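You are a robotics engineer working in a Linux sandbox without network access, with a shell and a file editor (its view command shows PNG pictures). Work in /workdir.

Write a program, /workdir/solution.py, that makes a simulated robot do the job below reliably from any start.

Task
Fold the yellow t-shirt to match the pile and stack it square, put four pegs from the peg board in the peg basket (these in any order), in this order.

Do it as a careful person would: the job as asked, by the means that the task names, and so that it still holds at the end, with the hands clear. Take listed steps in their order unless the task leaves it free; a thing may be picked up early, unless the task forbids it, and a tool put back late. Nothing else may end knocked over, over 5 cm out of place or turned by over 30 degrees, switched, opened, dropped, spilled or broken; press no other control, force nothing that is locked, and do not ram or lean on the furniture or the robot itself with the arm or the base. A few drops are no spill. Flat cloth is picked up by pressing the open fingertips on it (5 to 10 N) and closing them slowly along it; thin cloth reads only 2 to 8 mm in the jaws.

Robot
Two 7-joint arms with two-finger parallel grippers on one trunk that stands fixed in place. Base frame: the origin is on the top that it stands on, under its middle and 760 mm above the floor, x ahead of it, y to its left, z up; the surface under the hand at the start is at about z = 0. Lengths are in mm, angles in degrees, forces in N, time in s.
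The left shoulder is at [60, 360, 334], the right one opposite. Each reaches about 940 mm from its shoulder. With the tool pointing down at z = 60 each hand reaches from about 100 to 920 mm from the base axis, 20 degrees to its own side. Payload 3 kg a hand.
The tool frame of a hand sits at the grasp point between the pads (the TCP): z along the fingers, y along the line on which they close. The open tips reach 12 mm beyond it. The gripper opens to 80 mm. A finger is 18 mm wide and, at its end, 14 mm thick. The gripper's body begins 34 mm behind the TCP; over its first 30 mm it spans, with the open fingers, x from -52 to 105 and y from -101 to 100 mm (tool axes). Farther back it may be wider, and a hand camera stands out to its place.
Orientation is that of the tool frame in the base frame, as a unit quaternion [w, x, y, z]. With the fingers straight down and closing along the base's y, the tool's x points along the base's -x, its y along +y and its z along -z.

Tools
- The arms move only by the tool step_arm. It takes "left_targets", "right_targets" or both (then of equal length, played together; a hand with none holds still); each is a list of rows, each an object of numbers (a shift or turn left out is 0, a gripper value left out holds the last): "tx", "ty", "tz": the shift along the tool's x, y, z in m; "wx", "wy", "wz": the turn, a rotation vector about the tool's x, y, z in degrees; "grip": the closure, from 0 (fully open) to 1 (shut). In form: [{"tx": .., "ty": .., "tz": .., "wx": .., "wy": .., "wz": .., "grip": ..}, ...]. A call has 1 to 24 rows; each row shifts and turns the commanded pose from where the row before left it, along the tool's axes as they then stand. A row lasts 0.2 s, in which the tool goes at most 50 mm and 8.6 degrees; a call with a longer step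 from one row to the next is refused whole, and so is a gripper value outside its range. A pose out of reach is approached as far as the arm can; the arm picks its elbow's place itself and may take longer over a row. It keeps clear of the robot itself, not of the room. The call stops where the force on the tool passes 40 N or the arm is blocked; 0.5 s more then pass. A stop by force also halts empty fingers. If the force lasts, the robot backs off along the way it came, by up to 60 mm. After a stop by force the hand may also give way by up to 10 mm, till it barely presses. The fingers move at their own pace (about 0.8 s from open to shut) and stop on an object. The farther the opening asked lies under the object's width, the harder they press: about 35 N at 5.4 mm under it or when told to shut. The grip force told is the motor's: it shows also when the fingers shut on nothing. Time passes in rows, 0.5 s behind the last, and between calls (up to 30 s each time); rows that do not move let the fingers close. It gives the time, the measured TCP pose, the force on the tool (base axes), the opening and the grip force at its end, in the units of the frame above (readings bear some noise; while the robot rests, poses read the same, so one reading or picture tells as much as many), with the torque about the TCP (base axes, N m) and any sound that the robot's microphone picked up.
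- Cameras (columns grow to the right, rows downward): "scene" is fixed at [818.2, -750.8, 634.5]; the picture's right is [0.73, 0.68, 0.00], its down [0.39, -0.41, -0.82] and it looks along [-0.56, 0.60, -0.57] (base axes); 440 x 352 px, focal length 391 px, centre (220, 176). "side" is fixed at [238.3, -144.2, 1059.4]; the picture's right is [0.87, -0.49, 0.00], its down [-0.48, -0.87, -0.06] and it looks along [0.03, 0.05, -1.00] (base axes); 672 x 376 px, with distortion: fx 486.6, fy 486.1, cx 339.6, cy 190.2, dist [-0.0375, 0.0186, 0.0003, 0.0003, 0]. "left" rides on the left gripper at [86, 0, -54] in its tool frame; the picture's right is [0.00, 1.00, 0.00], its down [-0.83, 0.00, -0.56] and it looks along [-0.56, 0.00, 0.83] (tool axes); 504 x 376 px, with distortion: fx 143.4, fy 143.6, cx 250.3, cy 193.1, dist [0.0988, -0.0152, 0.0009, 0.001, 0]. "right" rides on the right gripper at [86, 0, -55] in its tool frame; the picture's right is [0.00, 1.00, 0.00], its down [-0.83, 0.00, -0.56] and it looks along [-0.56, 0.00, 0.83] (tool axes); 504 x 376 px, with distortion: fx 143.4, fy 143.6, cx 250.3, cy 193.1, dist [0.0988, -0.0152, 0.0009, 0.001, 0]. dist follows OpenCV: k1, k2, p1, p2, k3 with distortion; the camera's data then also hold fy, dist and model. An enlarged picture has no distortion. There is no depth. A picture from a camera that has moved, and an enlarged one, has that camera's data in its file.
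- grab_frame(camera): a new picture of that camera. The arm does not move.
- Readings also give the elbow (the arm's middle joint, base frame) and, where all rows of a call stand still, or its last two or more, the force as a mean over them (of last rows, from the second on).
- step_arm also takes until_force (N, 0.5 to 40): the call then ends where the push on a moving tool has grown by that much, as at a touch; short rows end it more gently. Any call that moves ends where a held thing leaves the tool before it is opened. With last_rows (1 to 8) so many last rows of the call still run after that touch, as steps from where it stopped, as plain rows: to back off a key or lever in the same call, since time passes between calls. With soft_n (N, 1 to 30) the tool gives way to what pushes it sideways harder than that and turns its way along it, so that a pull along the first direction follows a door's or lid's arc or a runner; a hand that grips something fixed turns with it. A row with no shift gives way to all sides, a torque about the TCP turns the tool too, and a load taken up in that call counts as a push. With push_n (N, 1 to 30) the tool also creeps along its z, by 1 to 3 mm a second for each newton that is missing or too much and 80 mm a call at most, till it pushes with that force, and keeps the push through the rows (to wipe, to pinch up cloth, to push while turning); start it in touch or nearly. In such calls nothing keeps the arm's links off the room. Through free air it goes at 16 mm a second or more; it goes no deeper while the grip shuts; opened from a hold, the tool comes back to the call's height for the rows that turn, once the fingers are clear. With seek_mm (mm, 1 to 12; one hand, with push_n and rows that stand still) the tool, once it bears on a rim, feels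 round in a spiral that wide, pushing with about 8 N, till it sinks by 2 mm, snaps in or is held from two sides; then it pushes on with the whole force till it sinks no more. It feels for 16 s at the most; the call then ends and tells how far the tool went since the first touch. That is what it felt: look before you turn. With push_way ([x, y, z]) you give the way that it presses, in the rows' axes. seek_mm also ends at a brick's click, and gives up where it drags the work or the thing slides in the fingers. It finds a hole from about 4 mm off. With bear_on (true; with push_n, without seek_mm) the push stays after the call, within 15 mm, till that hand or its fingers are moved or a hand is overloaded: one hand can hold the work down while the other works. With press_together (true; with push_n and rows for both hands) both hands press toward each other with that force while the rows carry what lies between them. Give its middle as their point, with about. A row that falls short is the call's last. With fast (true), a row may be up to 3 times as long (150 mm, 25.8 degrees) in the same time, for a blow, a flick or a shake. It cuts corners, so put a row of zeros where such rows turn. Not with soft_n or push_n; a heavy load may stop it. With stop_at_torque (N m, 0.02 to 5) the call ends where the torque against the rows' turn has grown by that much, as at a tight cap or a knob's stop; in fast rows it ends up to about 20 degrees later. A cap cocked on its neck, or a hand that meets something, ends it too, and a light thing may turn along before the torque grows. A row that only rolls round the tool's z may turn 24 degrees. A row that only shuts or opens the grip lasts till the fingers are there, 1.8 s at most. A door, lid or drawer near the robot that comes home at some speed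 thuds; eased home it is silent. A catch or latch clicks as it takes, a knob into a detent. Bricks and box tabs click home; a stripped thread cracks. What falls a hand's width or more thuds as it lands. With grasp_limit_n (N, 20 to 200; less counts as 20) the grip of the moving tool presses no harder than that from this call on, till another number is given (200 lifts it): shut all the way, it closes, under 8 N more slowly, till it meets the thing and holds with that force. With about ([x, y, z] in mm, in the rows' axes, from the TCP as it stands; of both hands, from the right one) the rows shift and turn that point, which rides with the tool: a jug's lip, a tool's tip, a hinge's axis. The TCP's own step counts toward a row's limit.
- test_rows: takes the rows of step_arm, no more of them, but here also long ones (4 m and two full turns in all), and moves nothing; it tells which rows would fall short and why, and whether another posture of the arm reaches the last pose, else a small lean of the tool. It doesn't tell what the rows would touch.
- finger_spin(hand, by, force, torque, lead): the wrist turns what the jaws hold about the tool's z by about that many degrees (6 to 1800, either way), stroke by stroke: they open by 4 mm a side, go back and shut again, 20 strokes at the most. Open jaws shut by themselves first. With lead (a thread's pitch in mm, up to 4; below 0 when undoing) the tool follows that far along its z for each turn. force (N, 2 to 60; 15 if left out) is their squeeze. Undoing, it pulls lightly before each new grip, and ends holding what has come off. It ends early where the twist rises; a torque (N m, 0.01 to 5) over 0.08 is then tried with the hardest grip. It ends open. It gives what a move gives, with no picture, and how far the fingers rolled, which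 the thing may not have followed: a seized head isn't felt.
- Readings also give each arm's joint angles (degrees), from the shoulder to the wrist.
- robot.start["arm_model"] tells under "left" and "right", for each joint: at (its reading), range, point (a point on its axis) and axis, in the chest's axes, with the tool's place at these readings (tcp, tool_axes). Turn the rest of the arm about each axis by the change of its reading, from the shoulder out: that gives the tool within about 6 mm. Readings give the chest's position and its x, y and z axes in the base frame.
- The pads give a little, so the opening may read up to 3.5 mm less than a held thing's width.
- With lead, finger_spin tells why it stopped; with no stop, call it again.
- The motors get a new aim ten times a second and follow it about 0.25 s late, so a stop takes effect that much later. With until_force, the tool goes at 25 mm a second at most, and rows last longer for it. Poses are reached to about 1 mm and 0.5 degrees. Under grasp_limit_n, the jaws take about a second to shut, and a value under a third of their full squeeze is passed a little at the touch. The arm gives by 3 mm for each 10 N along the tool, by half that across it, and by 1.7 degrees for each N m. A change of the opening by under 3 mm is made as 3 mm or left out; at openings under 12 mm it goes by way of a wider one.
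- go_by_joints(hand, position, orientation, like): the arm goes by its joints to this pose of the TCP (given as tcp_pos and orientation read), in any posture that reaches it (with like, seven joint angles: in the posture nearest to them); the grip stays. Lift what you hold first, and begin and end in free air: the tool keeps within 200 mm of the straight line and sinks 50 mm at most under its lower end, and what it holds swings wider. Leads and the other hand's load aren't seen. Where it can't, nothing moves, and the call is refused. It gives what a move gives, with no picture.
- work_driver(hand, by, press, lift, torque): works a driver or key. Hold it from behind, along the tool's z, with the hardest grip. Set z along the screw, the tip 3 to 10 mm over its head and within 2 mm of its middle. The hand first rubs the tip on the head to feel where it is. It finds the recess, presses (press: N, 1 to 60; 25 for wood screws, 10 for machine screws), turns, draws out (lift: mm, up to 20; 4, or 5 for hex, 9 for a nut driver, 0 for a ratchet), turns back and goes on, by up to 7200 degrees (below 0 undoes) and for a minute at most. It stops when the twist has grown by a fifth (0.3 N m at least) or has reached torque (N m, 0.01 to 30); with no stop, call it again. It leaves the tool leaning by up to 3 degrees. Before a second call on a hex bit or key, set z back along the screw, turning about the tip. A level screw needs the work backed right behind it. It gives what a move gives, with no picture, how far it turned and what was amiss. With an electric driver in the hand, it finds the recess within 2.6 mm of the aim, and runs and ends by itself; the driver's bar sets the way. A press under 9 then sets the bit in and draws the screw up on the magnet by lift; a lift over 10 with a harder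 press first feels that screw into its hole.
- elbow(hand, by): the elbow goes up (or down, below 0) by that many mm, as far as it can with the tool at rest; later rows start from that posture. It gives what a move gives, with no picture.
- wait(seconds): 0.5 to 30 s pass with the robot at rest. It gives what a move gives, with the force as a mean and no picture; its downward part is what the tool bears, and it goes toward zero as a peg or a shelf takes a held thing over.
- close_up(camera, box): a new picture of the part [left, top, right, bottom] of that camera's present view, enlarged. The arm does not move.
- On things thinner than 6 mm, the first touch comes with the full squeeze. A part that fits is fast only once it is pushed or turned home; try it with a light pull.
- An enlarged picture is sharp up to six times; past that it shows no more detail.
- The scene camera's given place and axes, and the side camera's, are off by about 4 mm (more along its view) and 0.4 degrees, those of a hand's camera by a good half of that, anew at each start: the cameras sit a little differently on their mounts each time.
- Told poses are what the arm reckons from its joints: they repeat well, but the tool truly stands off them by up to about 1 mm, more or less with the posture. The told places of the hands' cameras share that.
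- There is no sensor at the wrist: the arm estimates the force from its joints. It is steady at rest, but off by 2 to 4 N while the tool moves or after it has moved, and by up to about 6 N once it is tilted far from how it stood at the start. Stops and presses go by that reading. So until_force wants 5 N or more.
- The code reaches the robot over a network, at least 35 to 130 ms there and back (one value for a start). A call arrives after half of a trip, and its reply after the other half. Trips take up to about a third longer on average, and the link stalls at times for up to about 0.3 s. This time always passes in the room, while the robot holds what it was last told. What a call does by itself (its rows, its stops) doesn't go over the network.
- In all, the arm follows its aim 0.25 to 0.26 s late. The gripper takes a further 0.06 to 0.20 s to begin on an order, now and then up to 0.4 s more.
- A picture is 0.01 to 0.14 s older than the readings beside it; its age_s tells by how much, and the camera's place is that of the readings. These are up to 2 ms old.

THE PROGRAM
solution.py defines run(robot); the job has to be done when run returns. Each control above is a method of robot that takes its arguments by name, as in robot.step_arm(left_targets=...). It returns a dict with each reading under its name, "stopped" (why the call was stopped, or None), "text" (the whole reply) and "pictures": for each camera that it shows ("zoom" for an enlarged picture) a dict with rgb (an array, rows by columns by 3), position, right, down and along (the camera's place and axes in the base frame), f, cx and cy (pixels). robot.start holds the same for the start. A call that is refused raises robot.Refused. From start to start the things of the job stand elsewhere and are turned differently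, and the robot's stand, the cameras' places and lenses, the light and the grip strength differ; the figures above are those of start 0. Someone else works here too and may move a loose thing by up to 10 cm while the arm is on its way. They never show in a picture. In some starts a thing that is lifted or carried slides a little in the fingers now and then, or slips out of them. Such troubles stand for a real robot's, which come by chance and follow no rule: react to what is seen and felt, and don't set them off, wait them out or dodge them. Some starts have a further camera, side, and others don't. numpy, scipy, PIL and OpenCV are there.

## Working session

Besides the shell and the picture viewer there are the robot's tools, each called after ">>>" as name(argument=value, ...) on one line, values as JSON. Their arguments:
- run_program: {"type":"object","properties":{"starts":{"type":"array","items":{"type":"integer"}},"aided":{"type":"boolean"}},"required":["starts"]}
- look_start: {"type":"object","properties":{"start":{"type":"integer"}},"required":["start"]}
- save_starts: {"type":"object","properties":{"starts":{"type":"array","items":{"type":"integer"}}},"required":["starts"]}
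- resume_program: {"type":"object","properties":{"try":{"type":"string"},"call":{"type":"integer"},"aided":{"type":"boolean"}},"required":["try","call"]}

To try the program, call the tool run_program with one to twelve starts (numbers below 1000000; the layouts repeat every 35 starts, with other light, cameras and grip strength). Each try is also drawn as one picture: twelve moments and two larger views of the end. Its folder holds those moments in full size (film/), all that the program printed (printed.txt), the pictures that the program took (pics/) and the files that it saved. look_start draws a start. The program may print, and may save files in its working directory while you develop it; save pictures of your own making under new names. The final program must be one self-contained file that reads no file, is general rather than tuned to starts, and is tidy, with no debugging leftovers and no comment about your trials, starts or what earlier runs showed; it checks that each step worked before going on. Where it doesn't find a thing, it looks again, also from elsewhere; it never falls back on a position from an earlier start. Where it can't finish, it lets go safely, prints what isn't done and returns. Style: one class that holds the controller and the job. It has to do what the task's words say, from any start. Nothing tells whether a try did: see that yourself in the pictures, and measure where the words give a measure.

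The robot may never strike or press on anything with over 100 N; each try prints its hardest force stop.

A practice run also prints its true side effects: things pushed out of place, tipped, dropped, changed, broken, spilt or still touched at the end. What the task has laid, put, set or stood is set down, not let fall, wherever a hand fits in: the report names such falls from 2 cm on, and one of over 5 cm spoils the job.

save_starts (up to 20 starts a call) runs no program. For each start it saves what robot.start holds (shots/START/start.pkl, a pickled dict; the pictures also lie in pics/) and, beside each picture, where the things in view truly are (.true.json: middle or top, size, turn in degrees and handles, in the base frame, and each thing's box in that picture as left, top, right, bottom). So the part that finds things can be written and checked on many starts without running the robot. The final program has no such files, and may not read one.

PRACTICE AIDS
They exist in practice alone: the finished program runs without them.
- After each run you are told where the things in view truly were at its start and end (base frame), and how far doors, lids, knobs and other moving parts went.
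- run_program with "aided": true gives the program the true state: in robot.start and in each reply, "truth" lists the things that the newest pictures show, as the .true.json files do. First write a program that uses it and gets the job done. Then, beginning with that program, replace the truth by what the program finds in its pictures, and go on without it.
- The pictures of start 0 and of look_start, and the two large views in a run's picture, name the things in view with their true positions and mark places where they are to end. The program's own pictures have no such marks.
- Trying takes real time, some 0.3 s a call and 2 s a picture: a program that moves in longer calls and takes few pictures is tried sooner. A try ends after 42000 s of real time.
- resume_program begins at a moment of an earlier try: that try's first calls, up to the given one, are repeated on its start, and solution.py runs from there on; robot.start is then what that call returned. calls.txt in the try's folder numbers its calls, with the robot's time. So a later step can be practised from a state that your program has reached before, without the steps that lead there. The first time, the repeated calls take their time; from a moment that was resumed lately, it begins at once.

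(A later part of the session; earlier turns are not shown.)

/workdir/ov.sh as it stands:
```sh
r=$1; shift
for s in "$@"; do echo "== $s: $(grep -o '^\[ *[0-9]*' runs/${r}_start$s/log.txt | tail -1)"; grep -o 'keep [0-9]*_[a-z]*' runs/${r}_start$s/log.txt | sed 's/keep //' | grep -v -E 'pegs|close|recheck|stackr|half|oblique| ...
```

>>> run_program(starts=[3,4,12,15,19,21,22,23,26,27,29,33], aided=true)

```text
start 3: the program ran to its end; ended at 201 s after 96 calls; force stops 0; side effects: none; picture: runs/020_start3/film.png
truly, at the start (base frame, mm): yellow t-shirt middle [368.0, -72.0, 30.0], its own corners (two of the hem, then the upper outer ends) [[439.0, -65.0, 2.0], [384.0, -71.0, 1.0], [332.0, 29.0, 1.0], [428.0, -148.0, 1.0]], the middle of its top edge [281.0, -46.0, 4.0], 20% lying open; peg middle [359.0, -342.0, 18.0], turned 99.0 degrees; peg basket top [537.0, -384.0, 5.0], turned 81.0 degrees; peg middle [314.0, -352.0, 18.0], turned 104.0 degrees; peg middle [404.0, -333.0, 18.0], turned 106.0 degrees; peg middle [272.0, -408.0, 18.0], turned -99.0 degrees; peg basket middle [537.0, -384.0, 25.0], turned 81.0 degrees; peg board middle [337.0, -347.0, 5.0], turned 102.0 degrees
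truly, at the end (base frame, mm): yellow t-shirt middle [418.0, 333.0, 68.0], its own corners (two of the hem, then the upper outer ends) [[341.0, 268.0, 59.0], [383.0, 379.0, 55.0], [354.0, 396.0, 66.0], [361.0, 279.0, 70.0]], the middle of its top edge [298.0, 370.0, 39.0], 28% lying open; peg middle [359.0, -342.0, 18.0], turned 99.0 degrees; peg basket top [537.0, -384.0, 5.0], turned 81.0 degrees; peg middle [314.0, -352.0, 18.0], turned 104.0 degrees; peg middle [404.0, -333.0, 18.0], turned 106.0 degrees; peg middle [272.0, -408.0, 18.0], turned -99.0 degrees; folded blue t-shirt middle [413.0, 332.0, 41.0], turned 79.0 degrees; folded white t-shirt middle [413.0, 343.0, 20.0], turned 78.0 degrees; linen board middle [413.0, 335.0, 5.0], turned 78.0 degrees; peg board middle [337.0, -347.0, 5.0], turned 102.0 degrees; peg basket middle [537.0, -384.0, 25.0], turned 81.0 degrees; wooden tea box lid middle [250.0, 614.0, 71.0], turned to -0.0 degrees (shut 0.0, open 105.0); wooden tea box middle [250.0, 615.0, 34.0], turned 0.0 degrees
truly, parts that move: wooden tea box lid turns from 0 (shut) to 105 (open) degrees: -0 at the start, -0 to -0 on the way, -0 at the end

start 4: the program ran to its end; ended at 338 s after 154 calls; force stops 0; side effects: none; picture: runs/020_start4/film.png
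truly, at the start (base frame, mm): yellow t-shirt middle [326.0, 6.0, 30.0], its own corners (two of the hem, then the upper outer ends) [[342.0, 43.0, 1.0], [345.0, -9.0, 1.0], [346.0, -107.0, 1.0], [267.0, 46.0, 1.0]], the middle of its top edge [340.0, -13.0, 46.0], 20% lying open; peg middle [271.0, -302.0, 18.0], turned 84.0 degrees; peg basket top [490.0, -370.0, 5.0], turned 84.0 degrees; peg middle [317.0, -309.0, 18.0], turned 79.0 degrees; peg middle [204.0, -263.0, 17.0], turned 175.0 degrees; peg middle [362.0, -316.0, 18.0], turned 86.0 degrees; peg basket middle [490.0, -370.0, 25.0], turned 84.0 degrees; peg board middle [294.0, -306.0, 5.0], turned 82.0 degrees; folded blue t-shirt middle [370.0, 366.0, 41.0], turned 104.0 degrees; folded white t-shirt middle [366.0, 364.0, 20.0], turned 103.0 degrees
truly, at the end (base frame, mm): yellow t-shirt middle [367.0, 369.0, 66.0], its own corners (two of the hem, then the upper outer ends) [[324.0, 307.0, 62.0], [350.0, 409.0, 55.0], [296.0, 383.0, 53.0], [304.0, 323.0, 53.0]], the middle of its top edge [243.0, 359.0, 21.0], 32% lying open; peg middle [271.0, -302.0, 18.0], turned 84.0 degrees; peg basket top [490.0, -370.0, 5.0], turned 84.0 degrees; peg middle [317.0, -309.0, 18.0], turned 79.0 degrees; peg middle [204.0, -263.0, 17.0], turned 175.0 degrees; peg middle [362.0, -316.0, 18.0], turned 86.0 degrees; folded blue t-shirt middle [370.0, 366.0, 41.0], turned 104.0 degrees; folded white t-shirt middle [366.0, 364.0, 20.0], turned 103.0 degrees; linen board middle [369.0, 368.0, 5.0], turned 103.0 degrees; peg basket middle [490.0, -370.0, 25.0], turned 84.0 degrees; peg board middle [294.0, -306.0, 5.0], turned 82.0 degrees; wooden tea box lid middle [200.0, 664.0, 71.0], turned to -0.0 degrees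 (shut 0.0, open 105.0)
truly, parts that move: wooden tea box lid turns from 0 (shut) to 105 (open) degrees: -0 at the start, -0 to -0 on the way, -0 at the end

start 12: the program ran to its end; ended at 199 s after 93 calls; force stops 0; side effects: none; picture: runs/020_start12/film.png
truly, at the start (base frame, mm): yellow t-shirt middle [378.0, -75.0, 30.0], its own corners (two of the hem, then the upper outer ends) [[362.0, -113.0, 1.0], [359.0, -61.0, 1.0], [358.0, 37.0, 1.0], [437.0, -116.0, 1.0]], the middle of its top edge [364.0, -57.0, 46.0], 20% lying open; peg middle [307.0, -376.0, 18.0], turned 100.0 degrees; peg basket top [535.0, -404.0, 5.0], turned 85.0 degrees; peg middle [353.0, -370.0, 18.0], turned 95.0 degrees; peg middle [250.0, -355.0, 18.0], turned -103.0 degrees; peg middle [399.0, -364.0, 18.0], turned 102.0 degrees; peg board middle [330.0, -373.0, 5.0], turned 98.0 degrees; peg basket middle [535.0, -404.0, 25.0], turned 85.0 degrees
truly, at the end (base frame, mm): yellow t-shirt middle [391.0, 273.0, 66.0], its own corners (two of the hem, then the upper outer ends) [[318.0, 213.0, 65.0], [363.0, 312.0, 56.0], [347.0, 302.0, 59.0], [349.0, 266.0, 52.0]], the middle of its top edge [273.0, 337.0, 46.0], 31% lying open; peg middle [307.0, -376.0, 18.0], turned 100.0 degrees; peg basket top [535.0, -404.0, 5.0], turned 85.0 degrees; peg middle [353.0, -370.0, 18.0], turned 95.0 degrees; peg middle [250.0, -355.0, 18.0], turned -103.0 degrees; peg middle [399.0, -364.0, 18.0], turned 102.0 degrees; folded blue t-shirt middle [379.0, 279.0, 41.0], turned 67.0 degrees; folded white t-shirt middle [381.0, 281.0, 20.0], turned 65.0 degrees; peg board middle [330.0, -373.0, 5.0], turned 98.0 degrees; peg basket middle [535.0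, -404.0, 25.0], turned 85.0 degrees; linen board middle [380.0, 282.0, 5.0], turned 66.0 degrees; wooden tea box lid middle [250.0, 614.0, 71.0], turned to -0.0 degrees (shut 0.0, open 105.0); wooden tea box middle [250.0, 615.0, 34.0], turned 0.0 degrees
truly, parts that move: wooden tea box lid turns from 0 (shut) to 105 (open) degrees: -0 at the start, -0 to -0 on the way, -0 at the end

start 15: the program ran to its end; ended at 204 s after 96 calls; force stops 0; side effects: none; picture: runs/020_start15/film.png
truly, at the start (base frame, mm): yellow t-shirt middle [368.0, -22.0, 30.0], its own corners (two of the hem, then the upper outer ends) [[439.0, -15.0, 2.0], [384.0, -21.0, 1.0], [332.0, 79.0, 1.0], [428.0, -98.0, 1.0]], the middle of its top edge [281.0, 4.0, 4.0], 20% lying open; peg middle [381.0, -391.0, 18.0], turned 0.0 degrees; peg basket top [533.0, -360.0, 5.0], turned 89.0 degrees; peg middle [278.0, -372.0, 18.0], turned -99.0 degrees; peg middle [366.0, -325.0, 18.0], turned 87.0 degrees; peg middle [320.0, -324.0, 18.0], turned 92.0 degrees; peg basket middle [533.0, -360.0, 25.0], turned 89.0 degrees; peg board middle [343.0, -325.0, 5.0], turned 90.0 degrees
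truly, at the end (base frame, mm): yellow t-shirt middle [432.0, 327.0, 65.0], its own corners (two of the hem, then the upper outer ends) [[383.0, 282.0, 60.0], [445.0, 398.0, 53.0], [366.0, 373.0, 53.0], [405.0, 317.0, 54.0]], the middle of its top edge [305.0, 359.0, 32.0], 30% lying open; peg middle [381.0, -391.0, 18.0], turned 0.0 degrees; peg basket top [533.0, -360.0, 5.0], turned 89.0 degrees; peg middle [278.0, -372.0, 18.0], turned -99.0 degrees; peg middle [366.0, -325.0, 18.0], turned 87.0 degrees; peg middle [320.0, -324.0, 18.0], turned 92.0 degrees; folded blue t-shirt middle [426.0, 332.0, 41.0], turned 73.0 degrees; folded white t-shirt middle [427.0, 338.0, 20.0], turned 71.0 degrees; linen board middle [426.0, 335.0, 5.0], turned 72.0 degrees; peg board middle [343.0, -325.0, 5.0], turned 90.0 degrees; peg basket middle [533.0, -360.0, 25.0], turned 89.0 degrees; wooden tea box lid middle [250.0, 664.0, 71.0], turned to -0.0 degrees (shut 0.0, open 105.0); wooden tea box middle [250.0, 665.0, 34.0], turned 0.0 degrees
truly, parts that move: wooden tea box lid turns from 0 (shut) to 105 (open) degrees: -0 at the start, -0 to -0 on the way, -0 at the end

start 19: the program ran to its end; ended at 270 s after 123 calls; force stops 0; side effects: none; picture: runs/020_start19/film.png
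truly, at the start (base frame, mm): yellow t-shirt middle [386.0, -47.0, 30.0], its own corners (two of the hem, then the upper outer ends) [[315.0, -55.0, 2.0], [370.0, -49.0, 1.0], [422.0, -149.0, 1.0], [326.0, 28.0, 1.0]], the middle of its top edge [473.0, -74.0, 4.0], 20% lying open; peg middle [356.0, -352.0, 18.0], turned 84.0 degrees; peg basket top [531.0, -368.0, 5.0], turned 89.0 degrees; peg middle [310.0, -349.0, 18.0], turned 89.0 degrees; peg middle [402.0, -355.0, 18.0], turned 91.0 degrees; peg middle [265.0, -347.0, 18.0], turned 82.0 degrees; peg board middle [333.0, -351.0, 5.0], turned 87.0 degrees; peg basket middle [531.0, -368.0, 25.0], turned 89.0 degrees
truly, at the end (base frame, mm): yellow t-shirt middle [419.0, 265.0, 66.0], its own corners (two of the hem, then the upper outer ends) [[370.0, 215.0, 58.0], [398.0, 323.0, 57.0], [373.0, 320.0, 54.0], [349.0, 227.0, 53.0]], the middle of its top edge [282.0, 289.0, 39.0], 32% lying open; peg middle [356.0, -352.0, 18.0], turned 84.0 degrees; peg basket top [531.0, -367.0, 5.0], turned 89.0 degrees; peg middle [310.0, -349.0, 18.0], turned 89.0 degrees; peg middle [402.0, -355.0, 18.0], turned 91.0 degrees; peg middle [265.0, -347.0, 18.0], turned 82.0 degrees; folded blue t-shirt middle [403.0, 274.0, 41.0], turned 78.0 degrees; folded white t-shirt middle [403.0, 284.0, 20.0], turned 76.0 degrees; peg board middle [333.0, -351.0, 5.0], turned 87.0 degrees; peg basket middle [531.0, -367.0, 25.0], turned 89.0 degrees; linen board middle [403.0, 277.0, 5.0], turned 77.0 degrees; wooden tea box lid middle [250.0, 614.0, 71.0], turned to -0.0 degrees (shut 0.0, open 105.0); wooden tea box middle [250.0, 615.0, 34.0], turned 0.0 degrees
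truly, parts that move: wooden tea box lid turns from 0 (shut) to 105 (open) degrees: -0 at the start, -0 to -0 on the way, -0 at the end

start 21: the program ran to its end; ended at 278 s after 122 calls; force stops 0; side effects: none; picture: runs/020_start21/film.png
truly, at the start (base frame, mm): yellow t-shirt middle [378.0, 25.0, 30.0], its own corners (two of the hem, then the upper outer ends) [[362.0, -13.0, 1.0], [359.0, 39.0, 1.0], [358.0, 137.0, 1.0], [437.0, -16.0, 1.0]], the middle of its top edge [364.0, 43.0, 46.0], 20% lying open; peg middle [312.0, -292.0, 18.0], turned 84.0 degrees; peg basket top [525.0, -323.0, 5.0], turned 83.0 degrees; peg middle [260.0, -379.0, 8.0], turned -14.0 degrees; peg middle [357.0, -299.0, 18.0], turned 79.0 degrees; peg middle [403.0, -305.0, 18.0], turned 86.0 degrees; peg basket middle [525.0, -323.0, 25.0], turned 83.0 degrees; peg board middle [334.0, -295.0, 5.0], turned 82.0 degrees
truly, at the end (base frame, mm): yellow t-shirt middle [390.0, 380.0, 68.0], its own corners (two of the hem, then the upper outer ends) [[335.0, 327.0, 54.0], [314.0, 403.0, 55.0], [321.0, 415.0, 73.0], [370.0, 285.0, 63.0]], the middle of its top edge [279.0, 339.0, 56.0], 29% lying open; peg middle [312.0, -292.0, 18.0], turned 84.0 degrees; peg basket top [525.0, -323.0, 5.0], turned 83.0 degrees; peg middle [260.0, -379.0, 8.0], turned -14.0 degrees; peg middle [357.0, -299.0, 18.0], turned 79.0 degrees; peg middle [403.0, -305.0, 18.0], turned 86.0 degrees; folded blue t-shirt middle [378.0, 377.0, 41.0], turned 107.0 degrees; folded white t-shirt middle [374.0, 378.0, 20.0], turned 106.0 degrees; linen board middle [377.0, 379.0, 5.0], turned 107.0 degrees; peg board middle [334.0, -295.0, 5.0], turned 82.0 degrees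; peg basket middle [525.0, -323.0, 25.0], turned 83.0 degrees; wooden tea box lid middle [250.0, 714.0, 71.0], turned to -0.0 degrees (shut 0.0, open 105.0)
truly, parts that move: wooden tea box lid turns from 0 (shut) to 105 (open) degrees: -0 at the start, -0 to -0 on the way, -0 at the end

start 22: the program ran to its end; ended at 277 s after 120 calls; force stops 0; side effects: none; picture: runs/020_start22/film.png
truly, at the start (base frame, mm): yellow t-shirt middle [376.0, -44.0, 30.0], its own corners (two of the hem, then the upper outer ends) [[392.0, -7.0, 1.0], [395.0, -59.0, 1.0], [396.0, -157.0, 1.0], [317.0, -4.0, 1.0]], the middle of its top edge [390.0, -63.0, 46.0], 20% lying open; peg middle [256.0, -333.0, 18.0], turned 118.0 degrees; peg basket top [535.0, -408.0, 5.0], turned 103.0 degrees; peg middle [358.0, -381.0, 18.0], turned 76.0 degrees; peg middle [403.0, -390.0, 18.0], turned 83.0 degrees; peg middle [312.0, -373.0, 18.0], turned 81.0 degrees; peg basket middle [535.0, -408.0, 25.0], turned 103.0 degrees; peg board middle [335.0, -377.0, 5.0], turned 79.0 degrees
truly, at the end (base frame, mm): yellow t-shirt middle [417.0, 320.0, 69.0], its own corners (two of the hem, then the upper outer ends) [[360.0, 276.0, 53.0], [369.0, 347.0, 54.0], [362.0, 335.0, 53.0], [397.0, 277.0, 76.0]], the middle of its top edge [293.0, 303.0, 54.0], 28% lying open; peg middle [256.0, -333.0, 18.0], turned 118.0 degrees; peg basket top [535.0, -408.0, 5.0], turned 103.0 degrees; peg middle [358.0, -381.0, 18.0], turned 76.0 degrees; peg middle [403.0, -390.0, 18.0], turned 83.0 degrees; peg middle [312.0, -373.0, 18.0], turned 81.0 degrees; folded blue t-shirt middle [396.0, 320.0, 41.0], turned 99.0 degrees; folded white t-shirt middle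 [391.0, 319.0, 20.0], turned 98.0 degrees; peg board middle [335.0, -377.0, 5.0], turned 79.0 degrees; linen board middle [395.0, 323.0, 5.0], turned 98.0 degrees; peg basket middle [535.0, -408.0, 25.0], turned 103.0 degrees; wooden tea box lid middle [250.0, 614.0, 71.0], turned to -0.0 degrees (shut 0.0, open 105.0); wooden tea box middle [250.0, 615.0, 34.0], turned 0.0 degrees
truly, parts that move: wooden tea box lid turns from 0 (shut) to 105 (open) degrees: -0 at the start, -0 to -0 on the way, -0 at the end

start 23: the program ran to its end; ended at 208 s after 100 calls; force stops 0; side effects: none; picture: runs/020_start23/film.png
truly, at the start (base frame, mm): yellow t-shirt middle [378.0, -76.0, 30.0], its own corners (two of the hem, then the upper outer ends) [[362.0, -113.0, 1.0], [359.0, -61.0, 1.0], [358.0, 37.0, 1.0], [437.0, -116.0, 1.0]], the middle of its top edge [364.0, -57.0, 46.0], 20% lying open; peg middle [316.0, -394.0, 18.0], turned 78.0 degrees; peg basket top [544.0, -414.0, 5.0], turned 94.0 degrees; peg middle [283.0, -373.0, 18.0], turned -105.0 degrees; peg middle [414.0, -371.0, 18.0], turned 65.0 degrees; peg middle [360.0, -405.0, 18.0], turned 73.0 degrees; peg board middle [338.0, -400.0, 5.0], turned 76.0 degrees; peg basket middle [544.0, -414.0, 25.0], turned 94.0 degrees
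truly, at the end (base frame, mm): yellow t-shirt middle [384.0, 339.0, 68.0], its own corners (two of the hem, then the upper outer ends) [[329.0, 294.0, 53.0], [331.0, 370.0, 55.0], [322.0, 391.0, 53.0], [358.0, 243.0, 59.0]], the middle of its top edge [260.0, 345.0, 44.0], 30% lying open; peg middle [316.0, -394.0, 18.0], turned 78.0 degrees; peg basket top [544.0, -414.0, 5.0], turned 94.0 degrees; peg middle [283.0, -373.0, 18.0], turned -105.0 degrees; peg middle [414.0, -371.0, 18.0], turned 65.0 degrees; peg middle [360.0, -405.0, 18.0], turned 73.0 degrees; folded blue t-shirt middle [382.0, 342.0, 41.0], turned 92.0 degrees; folded white t-shirt middle [377.0, 346.0, 20.0], turned 91.0 degrees; linen board middle [381.0, 345.0, 5.0], turned 92.0 degrees; peg board middle [338.0, -400.0, 5.0], turned 76.0 degrees; peg basket middle [544.0, -414.0, 25.0], turned 94.0 degrees; wooden tea box lid middle [250.0, 614.0, 71.0], turned to -0.0 degrees (shut 0.0, open 105.0); wooden tea box middle [250.0, 615.0, 34.0], turned 0.0 degrees
truly, parts that move: wooden tea box lid turns from 0 (shut) to 105 (open) degrees: -0 at the start, -0 to -0 on the way, -0 at the end

start 26: the program ran to its end; ended at 247 s after 112 calls; force stops 0; side effects: none; picture: runs/020_start26/film.png
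truly, at the start (base frame, mm): yellow t-shirt middle [376.0, 56.0, 30.0], its own corners (two of the hem, then the upper outer ends) [[392.0, 93.0, 1.0], [395.0, 41.0, 1.0], [396.0, -57.0, 1.0], [317.0, 96.0, 1.0]], the middle of its top edge [390.0, 37.0, 46.0], 20% lying open; peg middle [322.0, -297.0, 18.0], turned 96.0 degrees; peg basket top [549.0, -271.0, 5.0], turned 87.0 degrees; peg middle [368.0, -294.0, 18.0], turned 91.0 degrees; peg middle [276.0, -300.0, 18.0], turned 89.0 degrees; peg middle [429.0, -259.0, 18.0], turned 108.0 degrees; peg basket middle [549.0, -271.0, 25.0], turned 87.0 degrees; peg board middle [345.0, -296.0, 5.0], turned 94.0 degrees
truly, at the end (base frame, mm): yellow t-shirt middle [402.0, 391.0, 67.0], its own corners (two of the hem, then the upper outer ends) [[343.0, 373.0, 55.0], [367.0, 438.0, 56.0], [349.0, 445.0, 60.0], [332.0, 374.0, 53.0]], the middle of its top edge [275.0, 431.0, 39.0], 30% lying open; peg middle [322.0, -297.0, 18.0], turned 96.0 degrees; peg basket top [549.0, -271.0, 5.0], turned 87.0 degrees; peg middle [368.0, -294.0, 18.0], turned 91.0 degrees; peg middle [276.0, -300.0, 18.0], turned 89.0 degrees; peg middle [429.0, -259.0, 18.0], turned 108.0 degrees; folded blue t-shirt middle [395.0, 399.0, 41.0], turned 66.0 degrees; folded white t-shirt middle [398.0, 399.0, 20.0], turned 64.0 degrees; linen board middle [396.0, 401.0, 5.0], turned 65.0 degrees; peg board middle [345.0, -296.0, 5.0], turned 94.0 degrees; peg basket middle [549.0, -271.0, 25.0], turned 87.0 degrees; wooden tea box lid middle [250.0, 714.0, 71.0], turned to -0.0 degrees (shut 0.0, open 105.0)
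truly, parts that move: wooden tea box lid turns from 0 (shut) to 105 (open) degrees: -0 at the start, -0 to -0 on the way, -0 at the end

start 27: the program ran to its end; ended at 204 s after 93 calls; force stops 0; side effects: none; picture: runs/020_start27/film.png
truly, at the start (base frame, mm): yellow t-shirt middle [386.0, -47.0, 30.0], its own corners (two of the hem, then the upper outer ends) [[315.0, -55.0, 2.0], [370.0, -49.0, 1.0], [422.0, -149.0, 1.0], [326.0, 28.0, 1.0]], the middle of its top edge [473.0, -74.0, 4.0], 20% lying open; peg middle [248.0, -374.0, 16.0], turned -117.0 degrees; peg basket top [541.0, -413.0, 5.0], turned 95.0 degrees; peg middle [415.0, -384.0, 18.0], turned 99.0 degrees; peg middle [323.0, -391.0, 18.0], turned 97.0 degrees; peg middle [369.0, -387.0, 18.0], turned 92.0 degrees; peg basket middle [541.0, -413.0, 25.0], turned 95.0 degrees; peg board middle [346.0, -389.0, 5.0], turned 95.0 degrees; folded blue t-shirt middle [387.0, 281.0, 41.0], turned 83.0 degrees; folded white t-shirt middle [386.0, 292.0, 20.0], turned 81.0 degrees; linen board middle [387.0, 283.0, 5.0], turned 82.0 degrees
truly, at the end (base frame, mm): yellow t-shirt middle [405.0, 275.0, 67.0], its own corners (two of the hem, then the upper outer ends) [[334.0, 247.0, 53.0], [373.0, 378.0, 57.0], [328.0, 258.0, 73.0], [363.0, 224.0, 78.0]], the middle of its top edge [272.0, 287.0, 50.0], 31% lying open; peg middle [248.0, -374.0, 16.0], turned -117.0 degrees; peg basket top [541.0, -413.0, 5.0], turned 95.0 degrees; peg middle [415.0, -384.0, 18.0], turned 99.0 degrees; peg middle [323.0, -391.0, 18.0], turned 97.0 degrees; peg middle [369.0, -387.0, 18.0], turned 92.0 degrees; folded blue t-shirt middle [387.0, 281.0, 41.0], turned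 83.0 degrees; peg board middle [346.0, -389.0, 5.0], turned 95.0 degrees; folded white t-shirt middle [386.0, 292.0, 20.0], turned 81.0 degrees; peg basket middle [541.0, -413.0, 25.0], turned 95.0 degrees; linen board middle [387.0, 283.0, 5.0], turned 82.0 degrees; wooden tea box lid middle [250.0, 614.0, 71.0], turned to -0.0 degrees (shut 0.0, open 105.0); wooden tea box middle [250.0, 615.0, 34.0], turned 0.0 degrees
truly, parts that move: wooden tea box lid turns from 0 (shut) to 105 (open) degrees: -0 at the start, -0 to -0 on the way, -0 at the end

start 29: the program ran to its end; ended at 242 s after 108 calls; force stops 0; side effects: none; picture: runs/020_start29/film.png
truly, at the start (base frame, mm): yellow t-shirt middle [378.0, -75.0, 30.0], its own corners (two of the hem, then the upper outer ends) [[362.0, -113.0, 1.0], [359.0, -61.0, 1.0], [358.0, 37.0, 1.0], [437.0, -116.0, 1.0]], the middle of its top edge [364.0, -57.0, 46.0], 20% lying open; peg middle [308.0, -368.0, 18.0], turned 108.0 degrees; peg basket top [543.0, -423.0, 5.0], turned 88.0 degrees; peg middle [346.0, -460.0, 14.0], turned -117.0 degrees; peg middle [416.0, -349.0, 18.0], turned -91.0 degrees; peg middle [352.0, -356.0, 18.0], turned 103.0 degrees; peg basket middle [543.0, -423.0, 25.0], turned 88.0 degrees; peg board middle [330.0, -362.0, 5.0], turned 106.0 degrees; folded blue t-shirt middle [401.0, 309.0, 41.0], turned 82.0 degrees; folded white t-shirt middle [400.0, 320.0, 20.0], turned 81.0 degrees; linen board middle [401.0, 311.0, 5.0], turned 81.0 degrees
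truly, at the end (base frame, mm): yellow t-shirt middle [414.0, 305.0, 68.0], its own corners (two of the hem, then the upper outer ends) [[364.0, 265.0, 55.0], [381.0, 358.0, 56.0], [346.0, 365.0, 69.0], [387.0, 307.0, 58.0]], the middle of its top edge [285.0, 325.0, 51.0], 30% lying open; peg middle [308.0, -368.0, 18.0], turned 108.0 degrees; peg basket top [543.0, -423.0, 5.0], turned 88.0 degrees; peg middle [346.0, -460.0, 14.0], turned -117.0 degrees; peg middle [416.0, -349.0, 18.0], turned -91.0 degrees; peg middle [352.0, -356.0, 18.0], turned 103.0 degrees; folded blue t-shirt middle [401.0, 309.0, 41.0], turned 82.0 degrees; folded white t-shirt middle [400.0, 320.0, 20.0], turned 81.0 degrees; peg board middle [330.0, -362.0, 5.0], turned 106.0 degrees; linen board middle [401.0, 311.0, 5.0], turned 81.0 degrees; peg basket middle [543.0, -423.0, 25.0], turned 88.0 degrees; wooden tea box lid middle [250.0, 614.0, 71.0], turned to -0.0 degrees (shut 0.0, open 105.0); wooden tea box middle [250.0, 615.0, 34.0], turned 0.0 degrees
truly, parts that move: wooden tea box lid turns from 0 (shut) to 105 (open) degrees: -0 at the start, -0 to -0 on the way, -0 at the end

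start 33: the program ran to its end; ended at 204 s after 90 calls; force stops 0; side effects: none; picture: runs/020_start33/film.png
truly, at the start (base frame, mm): yellow t-shirt middle [376.0, -44.0, 30.0], its own corners (two of the hem, then the upper outer ends) [[392.0, -7.0, 1.0], [395.0, -59.0, 1.0], [396.0, -157.0, 1.0], [317.0, -4.0, 1.0]], the middle of its top edge [390.0, -63.0, 46.0], 20% lying open; peg middle [308.0, -391.0, 18.0], turned 101.0 degrees; peg basket top [529.0, -421.0, 5.0], turned 84.0 degrees; peg middle [254.0, -437.0, 18.0], turned 79.0 degrees; peg middle [399.0, -377.0, 18.0], turned 103.0 degrees; peg middle [353.0, -384.0, 18.0], turned 96.0 degrees; peg board middle [330.0, -388.0, 5.0], turned 99.0 degrees; peg basket middle [529.0, -421.0, 25.0], turned 84.0 degrees
truly, at the end (base frame, mm): yellow t-shirt middle [386.0, -55.0, 8.0], its own corners (two of the hem, then the upper outer ends) [[160.0, -54.0, 13.0], [192.0, -17.0, 9.0], [526.0, -54.0, 20.0], [481.0, -106.0, 22.0]], the middle of its top edge [577.0, -81.0, 2.0], 52% lying open; peg middle [308.0, -391.0, 18.0], turned 101.0 degrees; peg basket top [529.0, -421.0, 5.0], turned 84.0 degrees; peg middle [254.0, -437.0, 18.0], turned 79.0 degrees; peg middle [399.0, -377.0, 18.0], turned 103.0 degrees; peg middle [353.0, -384.0, 18.0], turned 96.0 degrees; folded blue t-shirt middle [431.0, 307.0, 41.0], turned 78.0 degrees; folded white t-shirt middle [431.0, 316.0, 20.0], turned 77.0 degrees; peg board middle [330.0, -388.0, 5.0], turned 99.0 degrees; linen board middle [431.0, 309.0, 5.0], turned 77.0 degrees; peg basket middle [529.0, -421.0, 25.0], turned 84.0 degrees; wooden tea box lid middle [250.0, 614.0, 71.0], turned to -0.0 degrees (shut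 0.0, open 105.0); wooden tea box middle [250.0, 615.0, 34.0], turned 0.0 degrees
truly, parts that move: wooden tea box lid turns from 0 (shut) to 105 (open) degrees: -0 at the start, -0 to -0 on the way, -0 at the end
```

```bash
cd /workdir; bash ov.sh 020 3 4 12 15 19 21 22 23 26 27 29 33; python3 tmp/st.py 020 0.9 3 4 12 15 19 21 22 23 26 27 29
```

```text
== 3: [4310
02_spread 03_hem 04_flip 06_flip 09_strip 11_packet 15_stack 19_stack 
  shape -11.3 [423.8, 174.2] out 7.1
  shape -10.3 [216.1, 173.9] out 6.2
    collar end [78.0, 82.0] [-119.0, -121.0]
    stack [-3.3, 1.1] -1.0 [225.1, 171.4] edges 9.4 out [6.4, 9.2] red 2904.0 1.22
    RESULT True
    stack [-1.0, 0.73] -0.5 [229.5, 173.1] edges 7.2 out [6.1, 8.6] red 2972.0 1.85
    RESULT2 0
== 4: [6134
02_spread 03_sleeves 04_hem 05_hem 06_hem 07_sleeves 08_hem 09_sleeves 10_hem 11_flip 14_flip 16_strip 18_packet 24_stack 
  shape -2.6 [414.2, 177.7] out 8.7
  shape 0.95 [229.2, 181.3] out 3.4
    collar end [98.0, 114.0] [-129.0, -126.0]
    collar end [98.0, 114.0] [-128.0, -125.0]
    stack [-5.4, 2.2] -6.5 [228.7, 199.5] edges 22.3 out [13.3, 17.2] red 2968.0 4.6
    RESULT False
== 12: [4582
02_spread 03_sleeves 04_hem 05_flip 07_flip 09_strip 11_packet 17_stack 
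  shape -9.9 [421.3, 179.6] out 14.2
  shape -6.4 [213.9, 183.5] out 8.0
    collar end [94.0, 76.0] [-113.0, -118.0]
    collar end [92.0, 82.0] [-112.0, -114.0]
    stack [0.34, -1.13] -2.0 [228.6, 193.0] edges 9.5 out [8.7, 8.7] red 2904.0 11.9
    RESULT True
== 15: [4422
02_spread 03_hem 04_flip 06_flip 08_strip 10_packet 16_stack 20_stack 
  shape -5.0 [424.4, 167.4] out 4.4
  shape -4.0 [221.8, 165.5] out 4.4
    collar end [72.0, 98.0] [-128.0, -122.0]
    collar end [80.0, 86.0] [-124.0, -116.0]
    stack [-0.2, -5.4] 2.0 [234.2, 171.7] edges 15.6 out [14.3, 6.2] red 3012.0 0.05
    RESULT True
    stack [2.2, -4.9] 3.0 [239.9, 173.1] edges 16.8 out [12.7, 5.9] red 3004.0 0.1
    RESULT2 0
== 19: [5479
02_spread 03_hem 04_hem 05_hem 06_sleeves 07_hem 08_flip 10_flip 12_strip 14_packet 18_stack 
  shape -9.7 [423.8, 173.4] out 4.8
  shape -9.2 [227.0, 176.3] out 2.9
    collar end [86.0, 94.0] [-110.0, -106.0]
    stack [3.0, -4.6] 1.5 [233.7, 185.6] edges 10.2 out [8.5, 5.1] red 2752.0 2.0
    RESULT True
== 21: [5720
02_spread 03_sleeves 04_spread 05_spread 06_hem 07_flip 09_flip 11_strip 13_packet 19_stack 
    TROUBLE the cloth is not caught spread>hoist>pinch
  shape 2.3 [420.9, 178.8] out 10.3
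  shape 3.8 [208.4, 180.8] out 7.0
    collar end [80.0, 96.0] [-126.0, -110.0]
    collar end [82.0, 86.0] [-122.0, -108.0]
    stack [3.0, 0.8] 2.5 [219.7, 185.7] edges 9.3 out [7.1, 9.0] red 3012.0 2.1
    RESULT True
== 22: [5445
02_spread 03_spread 04_sleeves 05_hem 06_hem 07_hem 08_flip 10_flip 12_strip 14_packet 18_stack 
  shape -3.9 [424.3, 173.8] out 7.2
  shape -5.4 [215.8, 176.2] out 2.9
    collar end [78.0, 92.0] [-102.0, -125.0]
    stack [5.8, -4.9] 3.0 [223.7, 177.8] edges 13.9 out [16.0, 11.5] red 2744.0 0.12
    RESULT True
== 23: [4463
02_spread 03_hem 04_flip 07_flip 09_strip 11_packet 17_stack 21_stack 
  shape -10.7 [416.5, 184.4] out 8.8
  shape -8.2 [208.4, 185.1] out 6.1
    collar end [100.0, 84.0] [-108.0, -112.0]
    collar end [90.0, 86.0] [-104.0, -110.0]
    stack [-8.7, 0.2] -1.0 [216.6, 188.2] edges 14.1 out [6.1, 8.8] red 2700.0 3.2
    RESULT True
    stack [-6.4, 1.2] 1.5 [220.1, 190.1] edges 10.8 out [5.8, 8.8] red 2724.0 1.23
    RESULT2 0
== 26: [5153
02_spread 03_sleeves 04_hem 05_hem 06_hem 07_flip 09_flip 11_strip 13_packet 19_stack 
  shape -8.5 [421.9, 172.4] out 13.9
  shape -4.0 [212.4, 179.3] out 4.8
    collar end [118.0, 74.0] [-117.0, -118.0]
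    collar end [120.0, 108.0] [-124.0, -123.0]
    stack [-6.9, -5.5] 6.5 [220.5, 185.3] edges 19.9 out [9.8, 10.4] red 2628.0 2.4
    RESULT True
== 27: [4657
02_spread 03_hem 04_hem 05_flip 08_flip 10_strip 12_packet 18_stack 
  shape -9.3 [426.7, 175.9] out 3.9
  shape -11.3 [215.8, 180.4] out 3.5
    collar end [68.0, 104.0] [-119.0, -110.0]
    collar end [80.0, 90.0] [-112.0, -112.0]
    stack [2.6, 4.0] 4.0 [232.0, 194.5] edges 17.1 out [13.2, 11.7] red 2724.0 16.8
    RESULT True
== 29: [5020
02_spread 03_hem 04_sleeves 05_hem 06_flip 08_flip 12_strip 14_packet 20_stack 
  shape -12.9 [416.6, 176.6] out 6.1
  shape -10.9 [209.3, 179.1] out 5.5
    collar end [78.0, 94.0] [-124.0, -128.0]
    collar end [82.0, 88.0] [-123.0, -118.0]
    stack [0.85, -1.87] 2.5 [226.9, 185.4] edges 7.4 out [6.6, 8.0] red 2984.0 0.54
    RESULT True
== 33: [4160
02_spread 03_spread 04_sleeves 05_hem 06_hem 07_hem 08_flip 11_flip 13_strip 
  shape -6.9 [426.6, 184.1] out 12.0
    TROUBLE (right hand): the arm was blocked (forearm on the other arm) blaming>fold_shirt>fold_hem_up>turn_over>go>play
    RESULT False
3 hem [[-59, -76, 59], [-38, 40, 56]] neck [-120.   15.] 36.0 corners [[-119, -83, 48], [99, -76, 78], [99, 84, 70], [-123, 90, 48]] top 93.0
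3 hem [[-58, -77, 59], [-38, 40, 55]] neck [-120.   15.] 39.0 corners [[-118, -83, 51], [107, -79, 68], [106, 85, 58], [-123, 90, 50]] top 92.0
4 hem [[-59, -46, 62], [-9, 47, 55]] neck [-125.   24.] 21.0 corners [[-125, 109, 39], [-128, -95, 34], [98, -79, 76], [112, 79, 75]] top 91.0
12 hem [[-30, -85, 65], [-28, 24, 56]] neck [-120.   12.] 46.0 corners [[-103, -92, 49], [114, -90, 69], [105, 87, 76], [-112, 95, 55]] top 97.0
15 hem [[-26, -61, 61], [-1, 69, 54]] neck [-124.   -8.] 32.0 corners [[-121, -87, 39], [112, -81, 67], [105, 84, 64], [-144, 64, 48]] top 99.0
15 hem [[-27, -60, 60], [-1, 69, 53]] neck [-124.  -10.] 32.0 corners [[-121, -88, 42], [119, -80, 66], [109, 87, 68], [-145, 62, 48]] top 86.0
19 hem [[-20, -65, 58], [-15, 47, 57]] neck [-121.  -10.] 39.0 corners [[-110, -100, 45], [124, -83, 62], [103, 83, 93], [-122, 80, 44]] top 101.0
21 hem [[-56, -35, 54], [-54, 44, 55]] neck [-106.   -7.] 56.0 corners [[-107, 85, 61], [-83, -98, 51], [109, -79, 79], [110, 86, 71]] top 92.0
22 hem [[-42, -38, 53], [-22, 31, 54]] neck [-104.   -1.] 54.0 corners [[-106, 56, 58], [-98, -97, 54], [108, -82, 78], [109, 84, 68]] top 100.0
23 hem [[-55, -46, 53], [-50, 30, 55]] neck [-122.    8.] 43.0 corners [[-107, 98, 53], [-114, -88, 51], [98, -75, 81], [86, 88, 72]] top 97.0
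23 hem [[-55, -46, 53], [-50, 30, 55]] neck [-122.    7.] 44.0 corners [[-107, 97, 54], [-112, -89, 52], [99, -86, 72], [92, 88, 63]] top 94.0
26 hem [[-37, -45, 55], [-41, 24, 56]] neck [-123.  -20.] 39.0 corners [[-96, -103, 47], [110, -80, 80], [93, 78, 61], [-130, 75, 56]] top 98.0
27 hem [[-48, -40, 53], [-26, 95, 57]] neck [-115.   -8.] 50.0 corners [[-99, -98, 55], [99, -88, 88], [112, 78, 78], [-96, 91, 56]] top 100.0
29 hem [[-31, -49, 55], [-27, 46, 56]] neck [-117.   -0.] 51.0 corners [[-102, -98, 49], [102, -85, 95], [112, 80, 69], [-113, 78, 61]] top 97.0
```

View /workdir/tmp/o.jpg

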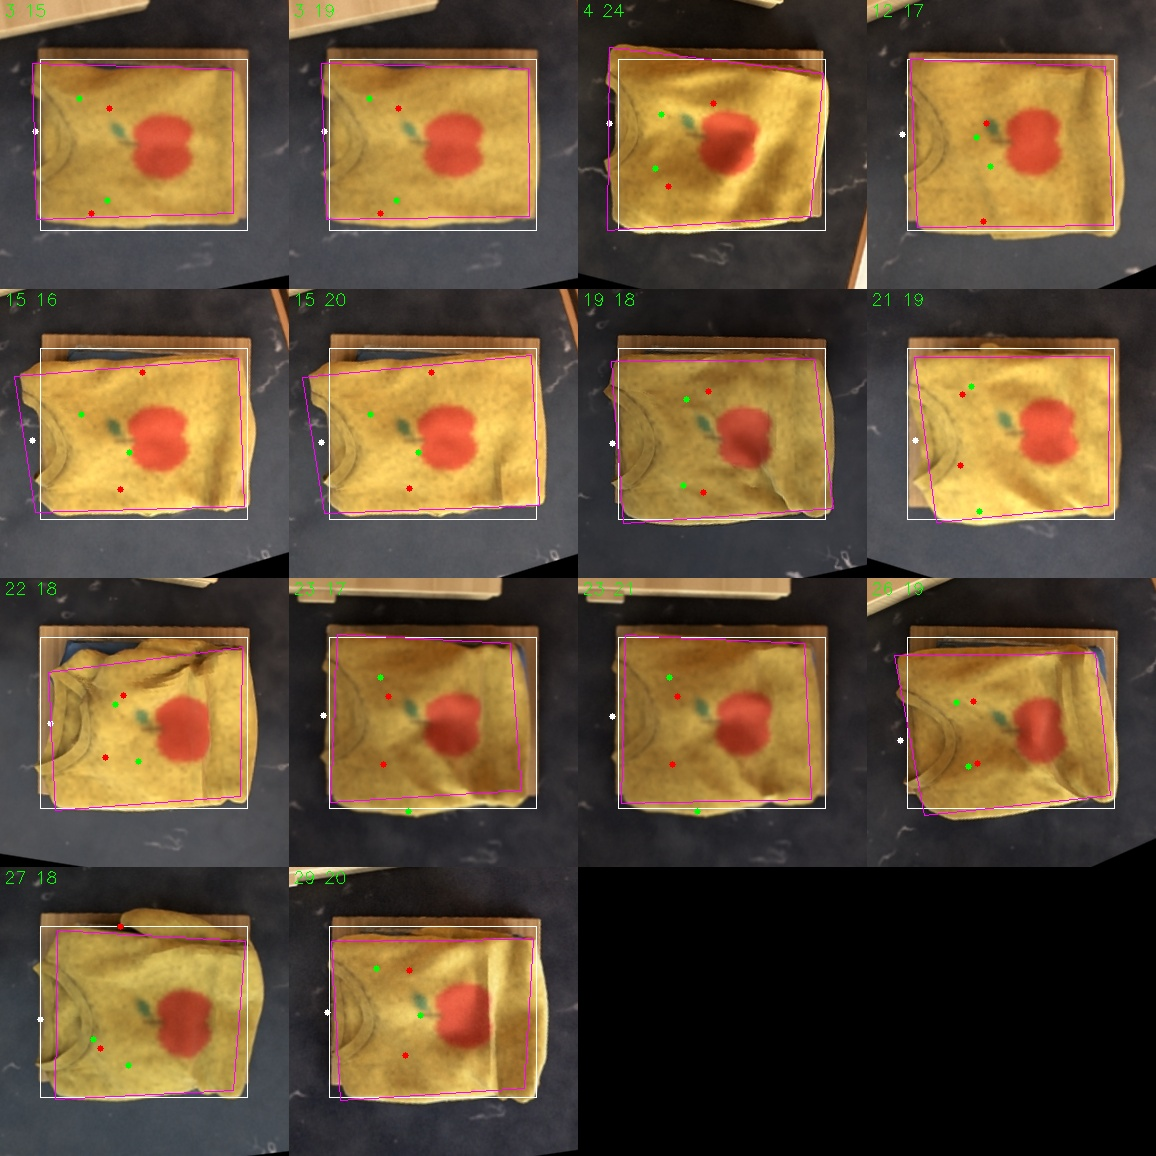

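```bash
cd /workdir; cat > tmp/t44.py <<'E'
import glob,cv2,numpy as np,sys
run,name=sys.argv[1:3]; ims=[]
for s in sys.argv[3:]:
    for f in sorted(glob.glob(f'runs/{run}_start{s}/*_{name}.jpg'))[:1]:
        im=cv2.imread(f); h,w=im.shape[:2]; k=min(380/w,300/h); im=cv2.resize(im,None,fx=k,fy=k,interpolation=cv2.INTER_AREA)
        o=np.zeros((300,380,3),np.uint8); o[:im.shape[0],:im.shape[1]]=im; cv2.putText(o,s,(5,18),0,.6,(0,255,0),2); ims.append(o)
while len(ims)%4: ims.append(ims[0]*0)
cv2.imwrite('tmp/o.jpg',np.vstack([np.hstack(ims[i:i+4]) for i in range(0,len(ims),4)]))
E
python3 tmp/t44.py 020 final 3 4 12 15 19 21 22 23 26 27 29; grep -n -B14 -A3 TROUBLE runs/020_start33/log.txt | cut -c1-250; tail -8 runs/020_start33/joints.txt
```

```text
117-[3778|175.4] draw_off 1 L 188 -45 30 (-0 0 -0) F -1 0 0 w15.9 g0 j26/18 R 489 -84 40 (-0 0 0) F 0 -0 2 w15.9 g0 j31/18
118-[3810|176.5] draw_off 2 L 191 -13 35 (0 0 -0) F -0 -1 0 w15.9 g0 j24/18 R 492 -66 56 (-0 0 -0) F -1 -1 0 w15.9 g0 j31/19
119-[3853|180.4] clear 12 L 340 -68 560 (0 -2 -0) F -1 0 0 w40.0 g0 j-5/135 R 398 -400 339 (2 -0 1) F 1 2 2 w39.9 g0 j-38/3
120-[3860|185.3] clear joints left L 340 -71 560 (0 0 0) F -1 -1 2 w40.0 g0 j4/6
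121-    free edge right [92.0, 92.0, 92.0, 90.0, 90.0, 92.0, 94.0, 92.0, 92.0] low [90.0, 92.0, 90.0, 92.0, 90.0]
122-    shape [377.6, -51.4] -6.9 [426.6, 184.1] out 12.0
123-    keep 13_strip [[169.0, -46.0, 15.0], [197.0, -14.0, 11.0], [540.0, -49.0, 20.0], [498.0, -102.0, 22.0]] [591.0, -74.0, 2.0] 0.53 39.0
124-    spots {'left': [[189.4, 34.1], -96.9], 'right': [[173.8, -97.0], 83.1]} sides [62.1, -69.9] ends [-215.2, -214.9] far 220.6 length 435.6
125-[3869|188.9] pinch 9 L 189 36 140 (0 -2 -0) F 0 0 1 w43.0 g0 j-11/4 R 254 -96 141 (-1 -0 -1) F -1 -0 -1 w42.9 g0 j-17/48
126-[3875|192.1] pinch joints right R 254 -97 140 (0 -0 0) F -1 2 0 w42.9 g0 j-14/-38
127-[3890|193.7] pinch 5 L 190 34 27 (-1 0 -1) F 0 0 1 w43.0 g0 j20/27 R 173 -97 26 (0 0 -0) F -1 2 0 w42.9 g0 j12/-15
128-[4002|197.3] pinch {'push_n': 7} 5 L 190 32 16 (0 2 10) F -0 1 7 w2.3 g38 j23/29 R 174 -98 19 (-0 1 7) F -0 1 7 w2.9 g38 j14/-12
129-[4082|199.7] turn_over 9 L 190 34 16 (167 -20 156) F -2 -0 4 w2.3 g38 j23/29 R 173 -100 20 (168 -16 152) F 1 2 4 w2.8 g38 j14/-13
130-       stopped in row 1 (right hand): the arm was blocked (forearm on the other arm); the commanded pose is now the measured one ['the right forearm leant on something, up to 23 N']
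131:    TROUBLE stopped in row 1 (right hand): the arm was blocked (forearm on the other arm); the commanded pose is now the measured one blaming>fold_shirt>fold_hem_up>turn_over>go>play
132-[4123|200.9] recover 1 L 190 34 16 (0 0 0) F -2 0 4 w36.2 g0 j23/29 R 172 -101 19 (0 1 1) F 0 1 3 w35.8 g0 j14/-12
133-    RESULT False
134-[4160|204.4] clear 9 L 402 399 339 (-2 1 1) F -0 0 1 w40.3 g0 j-47/-37 R 400 -397 341 (-0 -3 -1) F -0 0 0 w39.8 g0 j-61/-49
185.3 [54.8, 4.1, 6.0, 77.8, -8.3, 110.9, -31.2] [-10.3, -38.3, 3.3, 153.1, 2.3, 65.0, -88.6]
188.9 [65.4, -11.7, 4.4, 168.8, 14.4, 17.5, -41.0] [11.9, -17.1, 48.2, 164.7, 17.4, 34.6, -40.0]
192.1 [65.3, -11.7, 4.4, 168.8, 14.4, 17.5, -40.9] [89.0, -14.8, -38.5, 164.5, -22.7, 35.2, -11.5]
193.7 [50.0, 20.3, 27.5, 159.5, 55.8, -7.9, -77.7] [90.2, 12.5, -15.7, 168.2, 21.9, 7.2, -30.2]
197.3 [47.1, 23.7, 29.9, 158.5, 54.8, -10.8, -77.8] [86.9, 14.4, -12.0, 167.7, 24.1, 5.7, -31.8]
199.7 [47.2, 23.5, 29.7, 158.8, 54.8, -10.8, -77.8] [89.3, 14.5, -13.3, 167.7, 27.8, 6.1, -34.8]
200.9 [47.1, 23.7, 29.9, 158.8, 54.7, -11.1, -77.8] [88.9, 14.6, -12.7, 167.8, 28.1, 5.8, -35.1]
204.4 [36.6, -47.2, -37.5, 150.9, -28.2, 72.4, -61.5] [55.4, -61.6, -49.5, 149.0, -42.5, 83.7, -47.8]
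```

View /workdir/tmp/o.jpg

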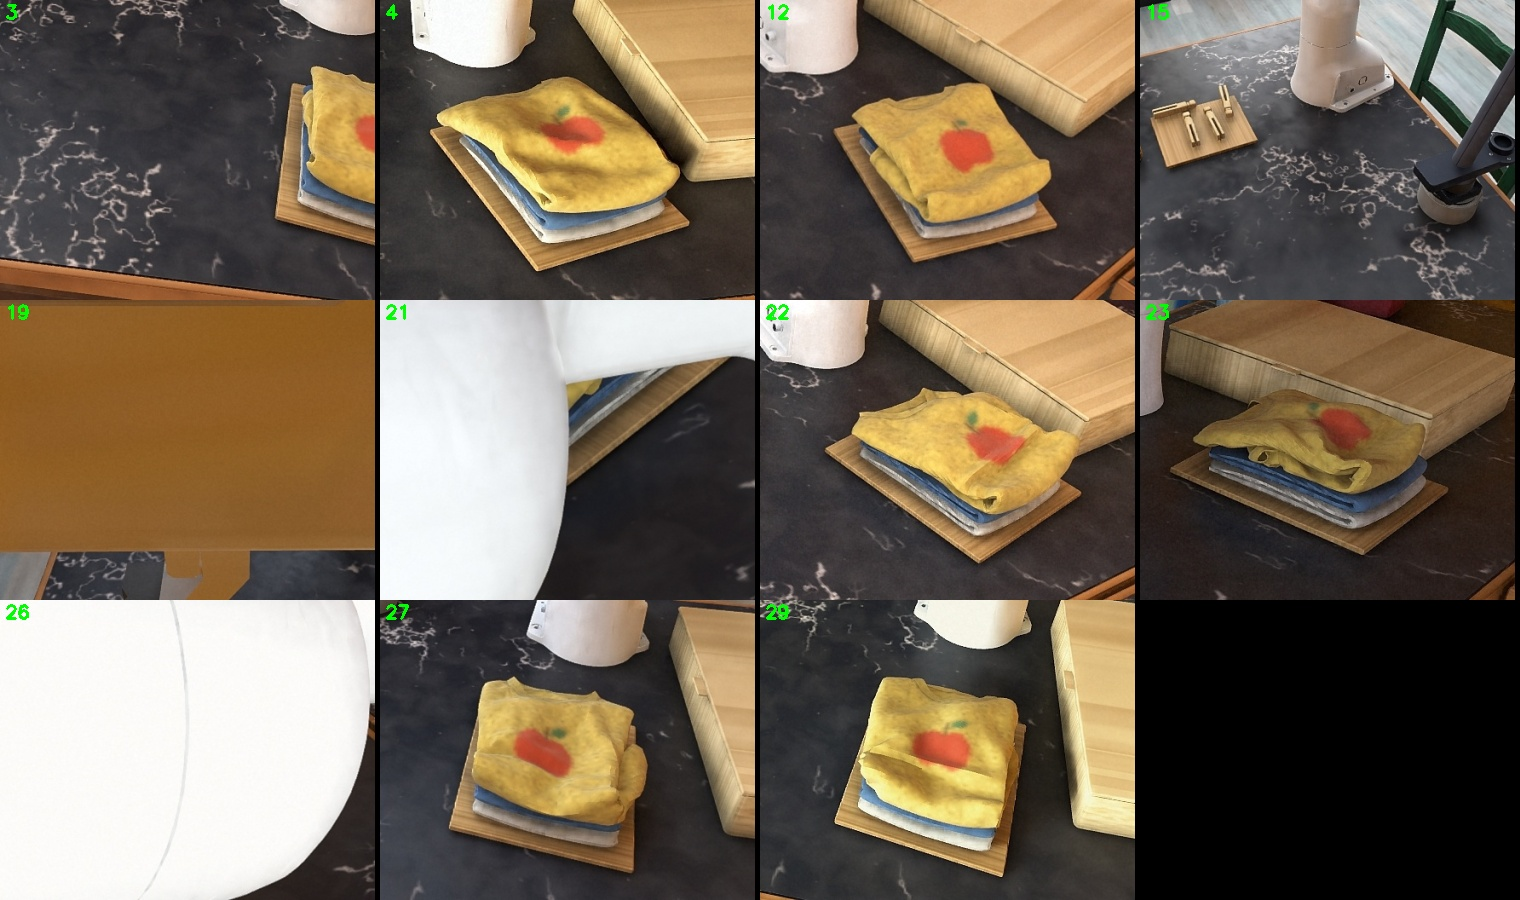

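```bash
cd /workdir; python3 tmp/t44.py 020 oblique 3 4 12 15 19 21 22 23 26 27 29; grep -h -E "lift_packet|take_near_end|    lean|pinch \{'push" runs/020_start{29,22,19,26,27,3,15}/log.txt | grep -A0 -E "lean" ; for s in 3 4 12 15 19 21 22 23 26 27 29; do echo -n "$s: "; awk '/_packet/{f=1} f&&/push_n/{printf "%s %s | ", $14,$28} /lean/{f=0}' runs/020_start$s/log.txt; awk '/_packet/{f=1} f&&/push_n/{print} /lean/{f=0}' runs/020_start$s/log.txt | grep -o ' w[0-9.]*' | tr '\n' ' '; grep -h -E '_strip|_packet' runs/020_start$s/log.txt | awk '{printf "%s ", $NF}'; echo; done
```

```text
    lean 5 low 42.0 hangs [236.1, 233.8] near -111.5
--
    lean 10 low 42.0 hangs [238.1, 239.0] near -113.3
--
    lean 5 low 42.0 hangs [248.3, 252.6] near -119.2
--
    lean 15 low 42.0 hangs [230.7, 237.2] near -111.0
--
    lean 10 low 42.0 hangs [238.5, 236.2] near -112.7
--
    lean 0 low 42.0 hangs [246.5, 240.5] near -115.7
--
    lean 0 low 42.0 hangs [248.8, 244.0] near -117.2
3: -4 0 |  w6.5  w5.8 44.0 45.0 
4: 1 0 |  w6.0  w4.7 43.0 49.0 
12: 1 1 |  w6.7  w7.1 42.0 48.0 
15: 0 -1 |  w4.6  w6.1 41.0 45.0 
19: 1 -1 |  w6.2  w6.0 37.0 45.0 
21: -2 -1 |  w6.4  w6.7 41.0 43.0 
22: 1 2 |  w6.4  w8.0 49.0 63.0 
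23: 2 0 |  w5.7  w5.9 45.0 46.0 
26: 0 -0 |  w6.0  w5.1 39.0 51.0 
27: 0 1 |  w5.7  w6.2 44.0 51.0 
29: 2 1 |  w6.5  w7.2 44.0 41.0 
```

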